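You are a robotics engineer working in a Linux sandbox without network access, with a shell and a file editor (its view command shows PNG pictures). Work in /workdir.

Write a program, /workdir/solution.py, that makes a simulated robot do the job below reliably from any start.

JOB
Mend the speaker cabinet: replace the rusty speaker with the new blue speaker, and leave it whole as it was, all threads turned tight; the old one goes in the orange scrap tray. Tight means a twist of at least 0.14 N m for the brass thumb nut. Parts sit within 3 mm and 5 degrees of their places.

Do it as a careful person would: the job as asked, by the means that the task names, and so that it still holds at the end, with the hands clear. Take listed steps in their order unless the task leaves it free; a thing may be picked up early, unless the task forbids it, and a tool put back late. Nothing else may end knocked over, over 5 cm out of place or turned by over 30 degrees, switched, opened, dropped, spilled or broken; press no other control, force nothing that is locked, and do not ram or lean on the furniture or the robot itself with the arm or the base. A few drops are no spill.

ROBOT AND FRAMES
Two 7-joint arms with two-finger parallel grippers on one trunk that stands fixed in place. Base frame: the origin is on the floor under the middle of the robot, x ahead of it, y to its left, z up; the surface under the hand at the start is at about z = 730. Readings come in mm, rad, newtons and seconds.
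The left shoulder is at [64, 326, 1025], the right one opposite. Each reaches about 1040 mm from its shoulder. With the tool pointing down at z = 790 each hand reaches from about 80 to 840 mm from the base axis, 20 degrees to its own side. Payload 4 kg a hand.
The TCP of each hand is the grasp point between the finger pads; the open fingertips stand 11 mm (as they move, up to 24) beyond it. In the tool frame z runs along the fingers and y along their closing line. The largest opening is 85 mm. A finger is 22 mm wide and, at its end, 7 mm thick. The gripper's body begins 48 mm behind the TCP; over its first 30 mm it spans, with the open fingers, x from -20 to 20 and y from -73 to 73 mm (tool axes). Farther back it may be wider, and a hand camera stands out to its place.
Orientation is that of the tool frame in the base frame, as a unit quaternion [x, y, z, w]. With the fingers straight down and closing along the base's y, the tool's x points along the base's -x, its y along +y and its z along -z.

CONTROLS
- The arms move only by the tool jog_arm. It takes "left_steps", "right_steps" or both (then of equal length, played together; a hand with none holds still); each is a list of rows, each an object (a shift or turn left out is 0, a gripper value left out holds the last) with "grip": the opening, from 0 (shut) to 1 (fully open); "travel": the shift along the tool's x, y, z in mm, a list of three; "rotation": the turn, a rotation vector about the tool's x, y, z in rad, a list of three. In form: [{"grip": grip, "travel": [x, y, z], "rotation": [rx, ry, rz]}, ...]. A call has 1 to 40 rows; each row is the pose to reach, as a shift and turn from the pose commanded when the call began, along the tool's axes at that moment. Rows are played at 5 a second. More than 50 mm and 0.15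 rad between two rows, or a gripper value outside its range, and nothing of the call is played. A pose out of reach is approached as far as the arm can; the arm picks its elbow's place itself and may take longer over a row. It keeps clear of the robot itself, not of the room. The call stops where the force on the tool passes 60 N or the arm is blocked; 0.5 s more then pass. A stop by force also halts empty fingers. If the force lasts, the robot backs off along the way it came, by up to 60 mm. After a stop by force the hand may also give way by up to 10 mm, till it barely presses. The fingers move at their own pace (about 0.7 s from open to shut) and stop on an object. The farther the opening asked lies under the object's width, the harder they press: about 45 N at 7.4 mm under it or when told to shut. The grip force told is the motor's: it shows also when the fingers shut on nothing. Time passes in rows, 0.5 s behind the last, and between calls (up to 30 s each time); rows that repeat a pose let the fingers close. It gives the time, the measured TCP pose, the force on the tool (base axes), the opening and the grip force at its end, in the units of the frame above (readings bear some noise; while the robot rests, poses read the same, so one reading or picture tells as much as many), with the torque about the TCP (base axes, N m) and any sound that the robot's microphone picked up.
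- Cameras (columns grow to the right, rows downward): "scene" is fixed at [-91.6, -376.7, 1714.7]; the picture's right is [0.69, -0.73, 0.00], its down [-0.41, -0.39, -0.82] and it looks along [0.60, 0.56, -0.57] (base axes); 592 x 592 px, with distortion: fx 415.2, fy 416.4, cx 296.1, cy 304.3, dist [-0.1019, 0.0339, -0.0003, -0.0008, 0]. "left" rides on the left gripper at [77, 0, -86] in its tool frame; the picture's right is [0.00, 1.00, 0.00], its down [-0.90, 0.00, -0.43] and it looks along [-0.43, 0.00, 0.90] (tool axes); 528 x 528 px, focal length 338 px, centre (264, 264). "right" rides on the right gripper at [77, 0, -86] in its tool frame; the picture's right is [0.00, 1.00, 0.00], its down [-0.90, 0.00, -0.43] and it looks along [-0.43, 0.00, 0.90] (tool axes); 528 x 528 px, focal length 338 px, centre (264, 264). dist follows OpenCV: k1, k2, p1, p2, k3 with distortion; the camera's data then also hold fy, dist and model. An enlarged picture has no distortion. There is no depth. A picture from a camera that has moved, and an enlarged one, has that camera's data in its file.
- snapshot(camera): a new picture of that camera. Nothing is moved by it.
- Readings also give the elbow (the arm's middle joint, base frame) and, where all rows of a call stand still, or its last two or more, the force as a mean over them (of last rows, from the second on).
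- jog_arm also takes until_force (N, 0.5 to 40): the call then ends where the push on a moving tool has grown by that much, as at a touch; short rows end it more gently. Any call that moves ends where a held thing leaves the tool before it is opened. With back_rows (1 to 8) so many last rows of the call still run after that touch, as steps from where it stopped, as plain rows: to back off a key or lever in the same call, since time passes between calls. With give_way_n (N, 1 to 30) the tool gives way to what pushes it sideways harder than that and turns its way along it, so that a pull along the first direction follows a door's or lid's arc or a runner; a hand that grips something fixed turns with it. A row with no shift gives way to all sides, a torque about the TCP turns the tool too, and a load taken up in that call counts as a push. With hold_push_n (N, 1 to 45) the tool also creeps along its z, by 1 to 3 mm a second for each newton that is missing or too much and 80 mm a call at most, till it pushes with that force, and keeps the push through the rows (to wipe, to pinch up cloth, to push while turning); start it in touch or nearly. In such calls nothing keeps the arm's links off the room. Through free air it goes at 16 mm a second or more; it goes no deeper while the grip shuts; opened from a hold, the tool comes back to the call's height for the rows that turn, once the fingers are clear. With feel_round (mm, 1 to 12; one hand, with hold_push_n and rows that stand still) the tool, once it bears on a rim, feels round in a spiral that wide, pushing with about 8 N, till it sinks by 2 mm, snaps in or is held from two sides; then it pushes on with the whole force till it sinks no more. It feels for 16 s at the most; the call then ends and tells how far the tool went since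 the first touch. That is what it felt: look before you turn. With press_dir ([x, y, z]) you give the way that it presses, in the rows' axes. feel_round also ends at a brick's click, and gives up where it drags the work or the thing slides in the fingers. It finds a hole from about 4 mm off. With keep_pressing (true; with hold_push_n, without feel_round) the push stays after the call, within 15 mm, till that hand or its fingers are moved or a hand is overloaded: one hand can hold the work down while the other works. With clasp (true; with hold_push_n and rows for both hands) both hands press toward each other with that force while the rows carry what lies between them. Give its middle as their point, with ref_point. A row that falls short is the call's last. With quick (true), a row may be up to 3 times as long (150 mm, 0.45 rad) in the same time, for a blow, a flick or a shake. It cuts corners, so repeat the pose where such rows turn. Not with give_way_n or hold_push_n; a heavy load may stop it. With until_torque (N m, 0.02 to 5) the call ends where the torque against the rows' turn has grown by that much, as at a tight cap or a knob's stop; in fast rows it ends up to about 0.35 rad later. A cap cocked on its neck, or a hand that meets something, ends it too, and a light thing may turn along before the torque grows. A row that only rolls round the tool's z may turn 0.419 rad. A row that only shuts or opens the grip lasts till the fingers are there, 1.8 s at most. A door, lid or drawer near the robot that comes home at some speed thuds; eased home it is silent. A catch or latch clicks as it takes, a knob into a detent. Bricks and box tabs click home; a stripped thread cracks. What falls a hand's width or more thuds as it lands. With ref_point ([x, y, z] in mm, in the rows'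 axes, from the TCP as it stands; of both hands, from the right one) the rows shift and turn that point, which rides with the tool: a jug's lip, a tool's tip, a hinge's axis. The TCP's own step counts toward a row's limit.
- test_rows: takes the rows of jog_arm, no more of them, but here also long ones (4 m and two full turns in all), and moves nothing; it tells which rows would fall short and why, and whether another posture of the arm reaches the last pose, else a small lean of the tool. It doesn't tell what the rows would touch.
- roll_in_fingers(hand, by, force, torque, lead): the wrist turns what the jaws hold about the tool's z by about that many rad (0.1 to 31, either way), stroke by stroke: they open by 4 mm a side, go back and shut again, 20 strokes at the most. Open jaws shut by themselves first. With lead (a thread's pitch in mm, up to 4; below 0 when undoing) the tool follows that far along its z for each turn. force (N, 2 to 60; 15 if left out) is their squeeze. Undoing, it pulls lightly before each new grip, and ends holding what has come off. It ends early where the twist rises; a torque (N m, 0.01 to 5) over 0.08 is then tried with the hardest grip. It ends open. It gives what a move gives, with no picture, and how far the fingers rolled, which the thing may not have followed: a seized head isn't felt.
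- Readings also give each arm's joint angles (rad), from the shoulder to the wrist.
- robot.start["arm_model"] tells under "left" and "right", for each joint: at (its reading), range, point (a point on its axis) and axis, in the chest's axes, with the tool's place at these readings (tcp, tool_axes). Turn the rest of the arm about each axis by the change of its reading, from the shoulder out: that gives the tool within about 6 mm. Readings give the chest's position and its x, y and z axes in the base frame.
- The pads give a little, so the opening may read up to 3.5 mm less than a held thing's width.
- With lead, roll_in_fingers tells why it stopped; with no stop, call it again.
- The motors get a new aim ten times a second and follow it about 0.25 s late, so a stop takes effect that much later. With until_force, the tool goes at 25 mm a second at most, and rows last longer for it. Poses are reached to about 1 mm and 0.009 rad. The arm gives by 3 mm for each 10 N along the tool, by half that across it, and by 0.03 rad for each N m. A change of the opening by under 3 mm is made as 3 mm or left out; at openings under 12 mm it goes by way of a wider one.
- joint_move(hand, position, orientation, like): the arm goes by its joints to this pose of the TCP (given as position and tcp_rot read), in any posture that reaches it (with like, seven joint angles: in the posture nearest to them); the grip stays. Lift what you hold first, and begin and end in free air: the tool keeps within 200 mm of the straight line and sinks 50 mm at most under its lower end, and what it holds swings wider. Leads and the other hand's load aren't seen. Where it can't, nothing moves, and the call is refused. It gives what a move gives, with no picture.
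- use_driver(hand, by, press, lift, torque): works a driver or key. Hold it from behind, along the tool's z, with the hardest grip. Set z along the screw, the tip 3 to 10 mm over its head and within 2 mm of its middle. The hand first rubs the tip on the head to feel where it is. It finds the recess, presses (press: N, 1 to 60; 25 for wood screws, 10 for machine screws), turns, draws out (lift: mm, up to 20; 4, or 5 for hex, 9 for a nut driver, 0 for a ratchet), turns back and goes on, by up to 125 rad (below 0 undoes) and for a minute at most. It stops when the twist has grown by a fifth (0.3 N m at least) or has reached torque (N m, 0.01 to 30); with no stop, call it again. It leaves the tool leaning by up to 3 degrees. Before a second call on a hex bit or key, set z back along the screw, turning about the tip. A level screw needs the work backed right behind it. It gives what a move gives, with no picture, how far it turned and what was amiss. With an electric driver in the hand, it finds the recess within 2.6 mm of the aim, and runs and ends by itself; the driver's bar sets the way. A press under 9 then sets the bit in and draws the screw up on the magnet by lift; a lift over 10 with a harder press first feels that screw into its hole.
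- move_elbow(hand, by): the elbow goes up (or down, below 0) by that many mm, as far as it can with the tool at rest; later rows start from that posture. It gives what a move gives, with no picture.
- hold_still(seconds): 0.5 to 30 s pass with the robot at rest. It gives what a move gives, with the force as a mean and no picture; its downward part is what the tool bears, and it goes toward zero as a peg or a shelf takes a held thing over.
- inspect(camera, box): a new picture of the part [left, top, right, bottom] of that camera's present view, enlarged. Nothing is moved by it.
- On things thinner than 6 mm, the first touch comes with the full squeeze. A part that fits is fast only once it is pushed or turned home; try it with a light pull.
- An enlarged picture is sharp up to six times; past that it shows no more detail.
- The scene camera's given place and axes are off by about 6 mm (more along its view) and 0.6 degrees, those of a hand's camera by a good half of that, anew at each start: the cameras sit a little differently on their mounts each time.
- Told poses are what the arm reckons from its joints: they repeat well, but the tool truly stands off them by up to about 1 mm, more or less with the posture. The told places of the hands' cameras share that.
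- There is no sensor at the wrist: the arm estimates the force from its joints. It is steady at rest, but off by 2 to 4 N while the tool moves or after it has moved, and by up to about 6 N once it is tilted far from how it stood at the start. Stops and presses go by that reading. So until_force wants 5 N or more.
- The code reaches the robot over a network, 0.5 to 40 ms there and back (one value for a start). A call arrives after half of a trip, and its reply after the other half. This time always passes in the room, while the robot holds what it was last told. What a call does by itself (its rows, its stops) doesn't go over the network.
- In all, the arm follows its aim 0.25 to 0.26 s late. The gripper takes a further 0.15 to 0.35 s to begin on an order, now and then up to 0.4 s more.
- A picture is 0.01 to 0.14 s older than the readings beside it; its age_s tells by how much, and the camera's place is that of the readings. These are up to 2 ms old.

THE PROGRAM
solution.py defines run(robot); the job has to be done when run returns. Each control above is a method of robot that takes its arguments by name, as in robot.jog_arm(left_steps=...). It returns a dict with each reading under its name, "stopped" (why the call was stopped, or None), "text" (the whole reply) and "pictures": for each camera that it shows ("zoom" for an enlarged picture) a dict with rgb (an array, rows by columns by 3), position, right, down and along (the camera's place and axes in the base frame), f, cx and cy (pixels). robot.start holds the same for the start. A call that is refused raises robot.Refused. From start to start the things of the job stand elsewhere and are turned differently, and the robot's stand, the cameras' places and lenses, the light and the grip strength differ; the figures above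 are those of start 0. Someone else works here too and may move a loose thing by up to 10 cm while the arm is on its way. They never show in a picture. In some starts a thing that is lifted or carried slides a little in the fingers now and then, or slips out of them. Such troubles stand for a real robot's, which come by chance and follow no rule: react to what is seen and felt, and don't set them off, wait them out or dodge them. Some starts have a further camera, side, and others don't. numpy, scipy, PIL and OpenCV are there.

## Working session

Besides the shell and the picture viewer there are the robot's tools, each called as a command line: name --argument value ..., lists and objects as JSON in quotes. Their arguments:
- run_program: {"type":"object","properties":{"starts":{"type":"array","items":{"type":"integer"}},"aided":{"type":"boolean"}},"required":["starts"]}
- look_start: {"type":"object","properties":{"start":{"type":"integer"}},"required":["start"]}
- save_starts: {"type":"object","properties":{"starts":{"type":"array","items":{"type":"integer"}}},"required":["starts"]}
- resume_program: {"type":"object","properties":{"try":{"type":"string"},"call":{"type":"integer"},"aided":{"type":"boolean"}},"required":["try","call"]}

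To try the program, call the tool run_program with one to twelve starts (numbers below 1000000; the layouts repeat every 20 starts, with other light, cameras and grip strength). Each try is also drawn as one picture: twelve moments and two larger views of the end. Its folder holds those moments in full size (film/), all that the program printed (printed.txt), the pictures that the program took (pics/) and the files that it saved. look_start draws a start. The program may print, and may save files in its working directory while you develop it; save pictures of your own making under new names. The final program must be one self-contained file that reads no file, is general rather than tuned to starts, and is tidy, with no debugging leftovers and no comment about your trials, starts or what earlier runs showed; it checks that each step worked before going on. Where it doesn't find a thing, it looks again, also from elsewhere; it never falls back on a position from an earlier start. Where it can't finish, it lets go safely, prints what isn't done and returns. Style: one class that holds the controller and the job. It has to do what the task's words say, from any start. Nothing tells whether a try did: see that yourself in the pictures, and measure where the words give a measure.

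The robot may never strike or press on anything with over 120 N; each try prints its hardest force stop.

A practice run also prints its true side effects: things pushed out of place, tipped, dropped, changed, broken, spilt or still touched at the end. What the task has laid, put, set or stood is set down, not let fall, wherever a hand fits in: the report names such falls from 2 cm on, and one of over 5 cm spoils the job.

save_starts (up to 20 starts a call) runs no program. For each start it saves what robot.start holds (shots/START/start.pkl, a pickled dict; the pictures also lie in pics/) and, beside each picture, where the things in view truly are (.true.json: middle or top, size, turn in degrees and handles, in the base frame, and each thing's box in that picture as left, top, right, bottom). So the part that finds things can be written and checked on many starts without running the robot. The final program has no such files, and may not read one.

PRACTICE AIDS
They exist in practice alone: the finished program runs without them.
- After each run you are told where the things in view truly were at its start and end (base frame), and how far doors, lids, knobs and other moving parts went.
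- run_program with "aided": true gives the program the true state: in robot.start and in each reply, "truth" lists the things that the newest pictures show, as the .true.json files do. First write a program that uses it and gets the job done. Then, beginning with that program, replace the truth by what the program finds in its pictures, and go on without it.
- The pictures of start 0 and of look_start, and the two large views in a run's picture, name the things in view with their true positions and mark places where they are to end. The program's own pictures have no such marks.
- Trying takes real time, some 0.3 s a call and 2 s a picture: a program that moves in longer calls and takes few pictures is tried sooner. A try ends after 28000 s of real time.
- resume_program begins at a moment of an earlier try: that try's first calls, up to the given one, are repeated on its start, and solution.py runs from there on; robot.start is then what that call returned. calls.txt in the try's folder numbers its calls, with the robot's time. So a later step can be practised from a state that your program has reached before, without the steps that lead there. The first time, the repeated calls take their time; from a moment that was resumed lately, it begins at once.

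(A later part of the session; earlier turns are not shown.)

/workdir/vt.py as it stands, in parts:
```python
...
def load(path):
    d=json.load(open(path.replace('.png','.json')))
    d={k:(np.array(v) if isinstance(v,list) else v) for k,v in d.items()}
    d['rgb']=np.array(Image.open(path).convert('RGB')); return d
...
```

run_program --starts '[312,313,314,315,316,317,318,319,334,354,339,325]'

```text
start 312: the program ran to its end; ended at 1582 s after 740 calls; force stops 0; side effects: none; picture: runs/028_start312/film.png
truly, at the start (base frame, mm): new blue speaker middle [736.0, -100.0, 766.0], turned -90.0 degrees; brass thumb nut middle [632.0, 189.0, 774.0], turned -90.0 degrees; brass thumb nut middle [632.0, 91.0, 774.0], turned -90.0 degrees; brown back panel middle [681.0, 140.0, 818.0], turned -90.0 degrees; rusty speaker middle [681.0, 140.0, 782.0], turned -90.0 degrees; cab scrap top [568.0, -170.0, 746.0], turned -90.0 degrees; orange scrap tray middle [568.0, -170.0, 756.0], turned -90.0 degrees; cream speaker cabinet middle [670.0, 140.0, 779.0], turned -90.0 degrees; speaker cabinet work board middle [646.0, 140.0, 744.0], turned -90.0 degrees; purple jack plug middle [840.0, 422.0, 736.0], turned -180.0 degrees
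truly, at the end (base frame, mm): new blue speaker middle [680.0, 139.0, 782.0], turned -90.0 degrees; brass thumb nut middle [632.0, 188.0, 774.0], turned 37.0 degrees; brass thumb nut middle [632.0, 90.0, 774.0], turned 32.0 degrees; brown back panel middle [681.0, 139.0, 818.0], turned -90.0 degrees; rusty speaker middle [568.0, -171.0, 770.0], turned -90.0 degrees; cab scrap top [568.0, -170.0, 746.0], turned -90.0 degrees; cream speaker cabinet middle [670.0, 139.0, 779.0], turned -90.0 degrees; speaker cabinet work board middle [646.0, 139.0, 744.0], turned -90.0 degrees
The cabinet is mended.
t 1581.8

start 313: the program ran to its end; ended at 1678 s after 807 calls; force stops 0; side effects: none; picture: runs/028_start313/film.png
truly, at the start (base frame, mm): new blue speaker middle [763.0, -102.0, 766.0], turned 97.0 degrees; brass thumb nut middle [632.0, 189.0, 774.0], turned -90.0 degrees; brass thumb nut middle [632.0, 91.0, 774.0], turned -90.0 degrees; brown back panel middle [681.0, 140.0, 818.0], turned -90.0 degrees; rusty speaker middle [681.0, 140.0, 782.0], turned -90.0 degrees; cab scrap top [568.0, -170.0, 746.0], turned -90.0 degrees; cream speaker cabinet middle [670.0, 140.0, 779.0], turned -90.0 degrees; speaker cabinet work board middle [646.0, 140.0, 744.0], turned -90.0 degrees; orange scrap tray middle [568.0, -170.0, 756.0], turned -90.0 degrees
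truly, at the end (base frame, mm): new blue speaker middle [680.0, 141.0, 782.0], turned 90.0 degrees; brass thumb nut middle [632.0, 190.0, 774.0], turned 43.0 degrees; brass thumb nut middle [632.0, 92.0, 774.0], turned 29.0 degrees; brown back panel middle [681.0, 141.0, 818.0], turned -90.0 degrees; rusty speaker middle [568.0, -171.0, 770.0], turned -90.0 degrees; cab scrap top [568.0, -170.0, 746.0], turned -90.0 degrees; cream speaker cabinet middle [670.0, 141.0, 779.0], turned -90.0 degrees; speaker cabinet work board middle [646.0, 140.0, 744.0], turned -90.0 degrees
The cabinet is mended.
t 1678.3

start 314: the program ran to its end; ended at 1855 s after 882 calls; force stops 0; side effects: none; picture: runs/028_start314/film.png
truly, at the start (base frame, mm): new blue speaker middle [736.0, -200.0, 766.0], turned -90.0 degrees; brass thumb nut middle [632.0, 89.0, 774.0], turned -90.0 degrees; brass thumb nut middle [632.0, -9.0, 774.0], turned -90.0 degrees; brown back panel middle [681.0, 40.0, 818.0], turned -90.0 degrees; rusty speaker middle [681.0, 40.0, 782.0], turned -90.0 degrees; cab scrap top [568.0, -270.0, 746.0], turned -90.0 degrees; orange scrap tray middle [568.0, -270.0, 756.0], turned -90.0 degrees; cream speaker cabinet middle [670.0, 40.0, 779.0], turned -90.0 degrees; speaker cabinet work board middle [646.0, 40.0, 744.0], turned -90.0 degrees
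truly, at the end (base frame, mm): new blue speaker middle [682.0, 41.0, 782.0], turned -90.0 degrees; brass thumb nut middle [632.0, 88.0, 774.0], turned -15.0 degrees; brass thumb nut middle [632.0, -10.0, 774.0], turned 46.0 degrees; brown back panel middle [681.0, 39.0, 818.0], turned -90.0 degrees; rusty speaker middle [569.0, -270.0, 770.0], turned -90.0 degrees; cab scrap top [568.0, -270.0, 746.0], turned -90.0 degrees; cream speaker cabinet middle [670.0, 39.0, 779.0], turned -90.0 degrees; speaker cabinet work board middle [647.0, 39.0, 744.0], turned -90.0 degrees; purple jack plug middle [840.0, 322.0, 736.0], turned -180.0 degrees
Setback: nut 1 slipped out of the fingers.
Setback: nut 2 slipped out of the fingers.
The cabinet is mended.
t 1855.3

start 315: the program ran to its end; ended at 1578 s after 740 calls; force stops 0; side effects: none; picture: runs/028_start315/film.png
truly, at the start (base frame, mm): new blue speaker middle [752.0, -31.0, 766.0], turned 100.0 degrees; brass thumb nut middle [632.0, 239.0, 774.0], turned -90.0 degrees; brass thumb nut middle [632.0, 141.0, 774.0], turned -90.0 degrees; brown back panel middle [681.0, 190.0, 818.0], turned -90.0 degrees; rusty speaker middle [681.0, 190.0, 782.0], turned -90.0 degrees; cab scrap top [568.0, -120.0, 746.0], turned -90.0 degrees; cream speaker cabinet middle [670.0, 190.0, 779.0], turned -90.0 degrees; speaker cabinet work board middle [646.0, 190.0, 744.0], turned -90.0 degrees; orange scrap tray middle [568.0, -120.0, 756.0], turned -90.0 degrees
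truly, at the end (base frame, mm): new blue speaker middle [681.0, 190.0, 782.0], turned 90.0 degrees; brass thumb nut middle [632.0, 239.0, 774.0], turned 43.0 degrees; brass thumb nut middle [632.0, 141.0, 774.0], turned 35.0 degrees; brown back panel middle [681.0, 190.0, 818.0], turned -90.0 degrees; rusty speaker middle [568.0, -121.0, 770.0], turned -90.0 degrees; cab scrap top [568.0, -120.0, 746.0], turned -90.0 degrees; cream speaker cabinet middle [670.0, 190.0, 779.0], turned -90.0 degrees; speaker cabinet work board middle [646.0, 190.0, 744.0], turned -90.0 degrees; orange scrap tray middle [568.0, -120.0, 756.0], turned -90.0 degrees
The cabinet is mended.
t 1577.6

start 316: the program ran to its end; ended at 1881 s after 912 calls; force stops 0; side effects: none; picture: runs/028_start316/film.png
truly, at the start (base frame, mm): new blue speaker middle [749.0, -189.0, 766.0], turned 26.0 degrees; brass thumb nut middle [632.0, 139.0, 774.0], turned -90.0 degrees; brass thumb nut middle [632.0, 41.0, 774.0], turned -90.0 degrees; brown back panel middle [681.0, 90.0, 818.0], turned -90.0 degrees; rusty speaker middle [681.0, 90.0, 782.0], turned -90.0 degrees; cab scrap top [568.0, -220.0, 746.0], turned -90.0 degrees; orange scrap tray middle [568.0, -220.0, 756.0], turned -90.0 degrees; cream speaker cabinet middle [670.0, 90.0, 779.0], turned -90.0 degrees; speaker cabinet work board middle [646.0, 90.0, 744.0], turned -90.0 degrees; black power plug middle [840.0, -179.0, 736.0], turned 0.0 degrees
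truly, at the end (base frame, mm): new blue speaker middle [681.0, 88.0, 782.0], turned 0.0 degrees; brass thumb nut middle [633.0, 138.0, 774.0], turned 19.0 degrees; brass thumb nut middle [633.0, 40.0, 774.0], turned 26.0 degrees; brown back panel middle [682.0, 89.0, 818.0], turned -90.0 degrees; rusty speaker middle [569.0, -221.0, 770.0], turned -90.0 degrees; cab scrap top [568.0, -220.0, 746.0], turned -90.0 degrees; cream speaker cabinet middle [671.0, 89.0, 779.0], turned -90.0 degrees; speaker cabinet work board middle [647.0, 90.0, 744.0], turned -90.0 degrees; purple jack plug middle [840.0, 372.0, 736.0], turned -180.0 degrees
Setback: nut 1 is no longer where it was.
The cabinet is mended.
t 1881.1

start 317: the program ran to its end; ended at 1729 s after 821 calls; force stops 0; side effects: none; picture: runs/028_start317/film.png
truly, at the start (base frame, mm): new blue speaker middle [773.0, -102.0, 766.0], turned 91.0 degrees; brass thumb nut middle [632.0, 189.0, 774.0], turned -90.0 degrees; brass thumb nut middle [632.0, 91.0, 774.0], turned -90.0 degrees; brown back panel middle [681.0, 140.0, 818.0], turned -90.0 degrees; rusty speaker middle [681.0, 140.0, 782.0], turned -90.0 degrees; cab scrap top [568.0, -170.0, 746.0], turned -90.0 degrees; orange scrap tray middle [568.0, -170.0, 756.0], turned -90.0 degrees; cream speaker cabinet middle [670.0, 140.0, 779.0], turned -90.0 degrees; speaker cabinet work board middle [646.0, 140.0, 744.0], turned -90.0 degrees
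truly, at the end (base frame, mm): new blue speaker middle [680.0, 139.0, 782.0], turned 89.0 degrees; brass thumb nut middle [631.0, 188.0, 774.0], turned -16.0 degrees; brass thumb nut middle [631.0, 90.0, 774.0], turned 29.0 degrees; brown back panel middle [680.0, 139.0, 818.0], turned -90.0 degrees; rusty speaker middle [569.0, -170.0, 770.0], turned -90.0 degrees; cab scrap top [568.0, -170.0, 746.0], turned -90.0 degrees; cream speaker cabinet middle [669.0, 139.0, 779.0], turned -90.0 degrees; speaker cabinet work board middle [646.0, 139.0, 744.0], turned -90.0 degrees
Setback: the rusty speaker slipped out of the fingers.
The cabinet is mended.
t 1728.7

start 318: the program ran to its end; ended at 1592 s after 747 calls; force stops 0; side effects: none; picture: runs/028_start318/film.png
truly, at the start (base frame, mm): new blue speaker middle [733.0, -180.0, 766.0], turned -173.0 degrees; brass thumb nut middle [632.0, 189.0, 774.0], turned -90.0 degrees; brass thumb nut middle [632.0, 91.0, 774.0], turned -90.0 degrees; brown back panel middle [681.0, 140.0, 818.0], turned -90.0 degrees; rusty speaker middle [681.0, 140.0, 782.0], turned -90.0 degrees; cab scrap top [568.0, -170.0, 746.0], turned -90.0 degrees; orange scrap tray middle [568.0, -170.0, 756.0], turned -90.0 degrees; cream speaker cabinet middle [670.0, 140.0, 779.0], turned -90.0 degrees; speaker cabinet work board middle [646.0, 140.0, 744.0], turned -90.0 degrees
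truly, at the end (base frame, mm): new blue speaker middle [682.0, 141.0, 782.0], turned 180.0 degrees; brass thumb nut middle [633.0, 190.0, 774.0], turned 37.0 degrees; brass thumb nut middle [633.0, 92.0, 774.0], turned 30.0 degrees; brown back panel middle [682.0, 141.0, 818.0], turned -90.0 degrees; rusty speaker middle [568.0, -171.0, 770.0], turned -90.0 degrees; cab scrap top [568.0, -170.0, 746.0], turned -90.0 degrees; cream speaker cabinet middle [671.0, 141.0, 779.0], turned -90.0 degrees; speaker cabinet work board middle [646.0, 140.0, 744.0], turned -90.0 degrees
The cabinet is mended.
t 1592.1

start 319: the program ran to its end; ended at 1788 s after 836 calls; force stops 0; side effects: none; picture: runs/028_start319/film.png
truly, at the start (base frame, mm): new blue speaker middle [789.0, -217.0, 766.0], turned 161.0 degrees; brass thumb nut middle [632.0, 139.0, 774.0], turned -90.0 degrees; brass thumb nut middle [632.0, 41.0, 774.0], turned -90.0 degrees; brown back panel middle [681.0, 90.0, 818.0], turned -90.0 degrees; rusty speaker middle [681.0, 90.0, 782.0], turned -90.0 degrees; cab scrap top [568.0, -220.0, 746.0], turned -90.0 degrees; orange scrap tray middle [568.0, -220.0, 756.0], turned -90.0 degrees; cream speaker cabinet middle [670.0, 90.0, 779.0], turned -90.0 degrees; speaker cabinet work board middle [646.0, 90.0, 744.0], turned -90.0 degrees
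truly, at the end (base frame, mm): new blue speaker middle [681.0, 89.0, 782.0], turned 180.0 degrees; brass thumb nut middle [631.0, 138.0, 774.0], turned 33.0 degrees; brass thumb nut middle [631.0, 40.0, 774.0], turned 29.0 degrees; brown back panel middle [680.0, 89.0, 818.0], turned -90.0 degrees; rusty speaker middle [568.0, -220.0, 770.0], turned -90.0 degrees; cab scrap top [568.0, -220.0, 746.0], turned -90.0 degrees; cream speaker cabinet middle [669.0, 89.0, 779.0], turned -90.0 degrees; speaker cabinet work board middle [646.0, 89.0, 744.0], turned -90.0 degrees; purple jack plug middle [840.0, 372.0, 736.0], turned -180.0 degrees
The cabinet is mended.
t 1787.5

start 334: the program ran to its end; ended at 1775 s after 837 calls; force stops 0; side effects: none; picture: runs/028_start334/film.png
truly, at the start (base frame, mm): new blue speaker middle [736.0, -200.0, 766.0], turned -90.0 degrees; brass thumb nut middle [632.0, 89.0, 774.0], turned -90.0 degrees; brass thumb nut middle [632.0, -9.0, 774.0], turned -90.0 degrees; brown back panel middle [681.0, 40.0, 818.0], turned -90.0 degrees; rusty speaker middle [681.0, 40.0, 782.0], turned -90.0 degrees; cab scrap top [568.0, -270.0, 746.0], turned -90.0 degrees; orange scrap tray middle [568.0, -270.0, 756.0], turned -90.0 degrees; cream speaker cabinet middle [670.0, 40.0, 779.0], turned -90.0 degrees; speaker cabinet work board middle [646.0, 40.0, 744.0], turned -90.0 degrees
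truly, at the end (base frame, mm): new blue speaker middle [680.0, 38.0, 782.0], turned -90.0 degrees; brass thumb nut middle [632.0, 88.0, 774.0], turned 28.0 degrees; brass thumb nut middle [632.0, -10.0, 774.0], turned 50.0 degrees; brown back panel middle [681.0, 39.0, 818.0], turned -90.0 degrees; rusty speaker middle [569.0, -270.0, 770.0], turned -90.0 degrees; cab scrap top [568.0, -270.0, 746.0], turned -90.0 degrees; cream speaker cabinet middle [670.0, 39.0, 779.0], turned -90.0 degrees; speaker cabinet work board middle [646.0, 39.0, 744.0], turned -90.0 degrees; purple jack plug middle [840.0, 322.0, 736.0], turned -180.0 degrees
The cabinet is mended.
t 1774.8

start 354: the program ran to its end; ended at 1773 s after 835 calls; force stops 0; side effects: none; picture: runs/028_start354/film.png
truly, at the start (base frame, mm): new blue speaker middle [736.0, -200.0, 766.0], turned -90.0 degrees; brass thumb nut middle [632.0, 89.0, 774.0], turned -90.0 degrees; brass thumb nut middle [632.0, -9.0, 774.0], turned -90.0 degrees; brown back panel middle [681.0, 40.0, 818.0], turned -90.0 degrees; rusty speaker middle [681.0, 40.0, 782.0], turned -90.0 degrees; cab scrap top [568.0, -270.0, 746.0], turned -90.0 degrees; orange scrap tray middle [568.0, -270.0, 756.0], turned -90.0 degrees; cream speaker cabinet middle [670.0, 40.0, 779.0], turned -90.0 degrees; speaker cabinet work board middle [646.0, 40.0, 744.0], turned -90.0 degrees
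truly, at the end (base frame, mm): new blue speaker middle [682.0, 37.0, 782.0], turned -90.0 degrees; brass thumb nut middle [633.0, 87.0, 774.0], turned 27.0 degrees; brass thumb nut middle [633.0, -11.0, 774.0], turned 44.0 degrees; brown back panel middle [682.0, 38.0, 818.0], turned -90.0 degrees; rusty speaker middle [568.0, -270.0, 770.0], turned -90.0 degrees; cab scrap top [568.0, -270.0, 746.0], turned -90.0 degrees; cream speaker cabinet middle [671.0, 38.0, 779.0], turned -90.0 degrees; speaker cabinet work board middle [647.0, 39.0, 744.0], turned -90.0 degrees; purple jack plug middle [840.0, 322.0, 736.0], turned -180.0 degrees
The cabinet is mended.
t 1772.8

start 339: the program ran to its end; ended at 1810 s after 865 calls; force stops 0; side effects: none; picture: runs/028_start339/film.png
truly, at the start (base frame, mm): new blue speaker middle [789.0, -217.0, 766.0], turned 161.0 degrees; brass thumb nut middle [632.0, 139.0, 774.0], turned -90.0 degrees; brass thumb nut middle [632.0, 41.0, 774.0], turned -90.0 degrees; brown back panel middle [681.0, 90.0, 818.0], turned -90.0 degrees; rusty speaker middle [681.0, 90.0, 782.0], turned -90.0 degrees; cab scrap top [568.0, -220.0, 746.0], turned -90.0 degrees; orange scrap tray middle [568.0, -220.0, 756.0], turned -90.0 degrees; cream speaker cabinet middle [670.0, 90.0, 779.0], turned -90.0 degrees; speaker cabinet work board middle [646.0, 90.0, 744.0], turned -90.0 degrees
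truly, at the end (base frame, mm): new blue speaker middle [682.0, 89.0, 782.0], turned -180.0 degrees; brass thumb nut middle [633.0, 137.0, 774.0], turned 32.0 degrees; brass thumb nut middle [633.0, 39.0, 774.0], turned 25.0 degrees; brown back panel middle [682.0, 88.0, 818.0], turned -90.0 degrees; rusty speaker middle [569.0, -219.0, 770.0], turned -90.0 degrees; cab scrap top [568.0, -220.0, 746.0], turned -90.0 degrees; cream speaker cabinet middle [671.0, 88.0, 779.0], turned -90.0 degrees; speaker cabinet work board middle [647.0, 89.0, 744.0], turned -90.0 degrees; purple jack plug middle [840.0, 372.0, 736.0], turned -180.0 degrees
The cabinet is mended.
t 1809.9

start 325: the program ran to its end; ended at 1659 s after 779 calls; force stops 0; side effects: none; picture: runs/028_start325/film.png
truly, at the start (base frame, mm): new blue speaker middle [737.0, 25.0, 766.0], turned 99.0 degrees; brass thumb nut middle [632.0, 289.0, 774.0], turned -90.0 degrees; brass thumb nut middle [632.0, 191.0, 774.0], turned -90.0 degrees; brown back panel middle [681.0, 240.0, 818.0], turned -90.0 degrees; rusty speaker middle [681.0, 240.0, 782.0], turned -90.0 degrees; cab scrap top [568.0, -70.0, 746.0], turned -90.0 degrees; cream speaker cabinet middle [670.0, 240.0, 779.0], turned -90.0 degrees; speaker cabinet work board middle [646.0, 240.0, 744.0], turned -90.0 degrees; orange scrap tray middle [568.0, -70.0, 756.0], turned -90.0 degrees
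truly, at the end (base frame, mm): new blue speaker middle [680.0, 241.0, 782.0], turned 90.0 degrees; brass thumb nut middle [632.0, 289.0, 774.0], turned 45.0 degrees; brass thumb nut middle [632.0, 191.0, 774.0], turned 41.0 degrees; brown back panel middle [681.0, 240.0, 818.0], turned -90.0 degrees; rusty speaker middle [569.0, -70.0, 770.0], turned -90.0 degrees; cab scrap top [568.0, -70.0, 746.0], turned -90.0 degrees; cream speaker cabinet middle [670.0, 240.0, 779.0], turned -90.0 degrees; speaker cabinet work board middle [646.0, 240.0, 744.0], turned -90.0 degrees; orange scrap tray middle [568.0, -70.0, 756.0], turned -90.0 degrees
Setback: nut 1 slipped out of the fingers.
The cabinet is mended.
t 1659.2
```

```bash
cd /workdir/dev; cp /workdir/solution.py sol_028.py; python3 an.py 028 | grep -v "lean [89][0-9]\|lean 17\|lean 13" | cut -c1-210; python3 - <<'E'
import pickle,glob
for d in ('019_start265','019_start274'):
    m=pickle.load(open(f'/workdir/runs/{d}/meta.pkl','rb'))['meta']
    names={}
    for n,v in m.items():
        for t in v['truth'] or []: names.setdefault(t['name'],[]).append((n,t))
    print(d,list(names))
    for k in names:
        if 'goal' in k or 'cabinet' in k: print('  ',k,names[k][0][1].get('centre'),names[k][-1][1].get('centre'))
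print(names['rusty speaker'][0][1])
E
```

```text
028_start312 Tmax 0.75 short (-1.3, 0.5)
028_start313 Tmax 0.53 short (-1.0, 5.0)
  s12 c646 > measure nut 1 False [685.5 477.9 763. ] lean 45.0 [644, 648] 0.00 0.00 0.00 0.00 0.00 0.00 0.00 0.00 0.00 0.00 0.00 0.00 0.00 0.00 0.00 0.00
028_start314 Tmax 0.31 short (-0.7, 2.5) s2:measure back panel=0.64
  s3 c152 l jog_ 8 [652.5 189.5 863.4] [122.8  -0.1  -0.1] F [ 1.7 -0.1 -0.2] T -0.13 w 0.0  ['stopped in row 3 (left hand): the held thing left the tool; the commanded pose is now the measured one']
  s3 c152 RuntimeError: nut 1 slipped out of the fingers
  s4 c304 l jog_ 4 [685.4 323.1 814.6] [29.7 15.3 -0.3] F [-1.3 -1.6 -0.3] T 0.04 w 4.8 {'until_force': 15} ['stopped in row 3 (left hand): the held thing left the tool; the commanded pose is now the measured o
  s4 c304 RuntimeError: nut 2 slipped out of the fingers
  s11 c681 > refine nut 2 False [731.1  -7.3 814.8] lean 0.2 [685] 0.50
028_start315 Tmax 0.27 short (-0.6, 1.5) s1:measure scrap tray=0.63
028_start316 Tmax 0.58 short (-1.2, 1.1)
  s11 c643 > refine nut 2 False [731.2  40.9 815.1] lean 0.1 [647] 0.47
  s12 c765 > refine nut 1 False [696.  426.5 755.2] lean 0.1 [767] 0.01
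  s12 c765 RuntimeError: nut 1 is no longer where it was
028_start317 Tmax 0.55 short (-2.0, 4.4) s13:register cabinet=0.62
  s7 c368 l jog_ 2 [677.8 140.8 882.6] [-29.9  15.   -0. ] F [ 0.3 -2.3  0.2] T 0.10 w 32.7  ['stopped in row 2 (left hand): the held thing left the tool; the commanded pose is now the measured one']
  s7 c369 RuntimeError: the rusty speaker slipped out of the fingers
028_start318 Tmax 0.29 short (-1.0, 0.8) s2:measure back panel=0.52 s14:measure back panel=0.63
028_start319 Tmax 0.55 short (-1.9, 7.2) s11:refine stud=0.62
  s11 c612 > refine nut 2 False [729.1  41.  815. ] lean 0.2 [616] 0.47
  s11 c622 l jog_ 6 [727.5  43.7 801.4] [-64.   16.    0.6] F [1.  0.1 2.2] T 0.18 w 18.0 {'hold_push_n': 8, 'feel_round': 3} ['the left tool went since the first touch: [-0.2, 0.2, -0.1]', 'stopped in row 6 (l
028_start325 Tmax 0.22 short (-2.2, 10.3) s4:measure nut 2=0.62
  s10 c527 l jog_ 6 [731.  288.9 802.1] [-43.2   0.5   0.6] F [1.4 0.1 1.8] T 0.15 w 17.9 {'hold_push_n': 8, 'feel_round': 3} ['the left tool went since the first touch: [1.0, -1.6, -8.3]', 'stopped in row 6 (l
  s12 c654 l jog_ 8 [665.8 449.  861.1] [-29.9  -0.    0.1] F [2.3 2.5 1.6] T -0.01 w 0.0  ['stopped in row 4 (left hand): the held thing left the tool; the commanded pose is now the measured one']
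  s12 c654 RuntimeError: nut 1 slipped out of the fingers
  s14 c766 l jog_ 6 [680.6 241.3 844.2] [90.2 -0.2  0.1] F [4.2 0.8 0.1] T -0.01 w 17.9 {'hold_push_n': 8, 'feel_round': 3} ['the left tool went since the first touch: [-1.9, -0.3, -4.0]', 'stopped in row 6 (le
028_start334 Tmax 0.43 short (-1.2, 0.3) s11:refine stud=0.45
  s11 c634 > refine nut 2 False [729.6 -10.2 812.5] lean 0.3 [638] 0.48
028_start339 Tmax 0.37 short (-1.4, 7.5) s8:register cabinet=0.63 s11:refine stud=0.5 s13:register cabinet=0.62
  s11 c640 > refine nut 2 False [729.6  39.6 812.1] lean 0.2 [644] 0.42
  s11 c650 l jog_ 6 [727.9  44.3 800.8] [-63.5  15.   -0.5] F [-0.9  0.4  0.6] T -0.07 w 18.0 {'hold_push_n': 8, 'feel_round': 3} ['the left tool went since the first touch: [-2.2, 2.9, -8.3]', 'stopped in row 
028_start354 Tmax 0.38 short (-0.9, 0.9) s11:refine nut 2=0.63
019_start265 ['new blue speaker', 'brass thumb nut', 'brown back panel', 'rusty speaker', 'cab scrap', 'cream speaker cabinet', 'speaker cabinet work board', 'orange scrap tray', 'black power plug', 'speaker cabinet leaflet', 'purple jack plug', 'black power lead', 'purple patch lead']
   cream speaker cabinet [670.0, 240.0, 779.0] [671.0, 239.0, 779.0]
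   speaker cabinet work board [646.0, 240.0, 744.0] [646.0, 239.0, 744.0]
   speaker cabinet leaflet [982.0, 245.0, 863.0] [982.0, 245.0, 863.0]
019_start274 ['new blue speaker', 'brass thumb nut', 'brown back panel', 'rusty speaker', 'cab scrap', 'cream speaker cabinet', 'speaker cabinet work board', 'speaker cabinet leaflet', 'purple jack plug', 'orange scrap tray', 'black power plug', 'black power lead', 'purple patch lead']
   cream speaker cabinet [670.0, 40.0, 779.0] [670.0, 40.0, 779.0]
   speaker cabinet work board [646.0, 40.0, 744.0] [646.0, 40.0, 744.0]
   speaker cabinet leaflet [960.0, 33.0, 863.0] [960.0, 33.0, 863.0]
{'name': 'rusty speaker', 'centre': [681.0, 40.0, 782.0], 'size': [120.0, 120.0, 48.0], 'yaw': -90.0, 'tilt': 0, 'foot_top_z': [758.0, 806.0]}
```

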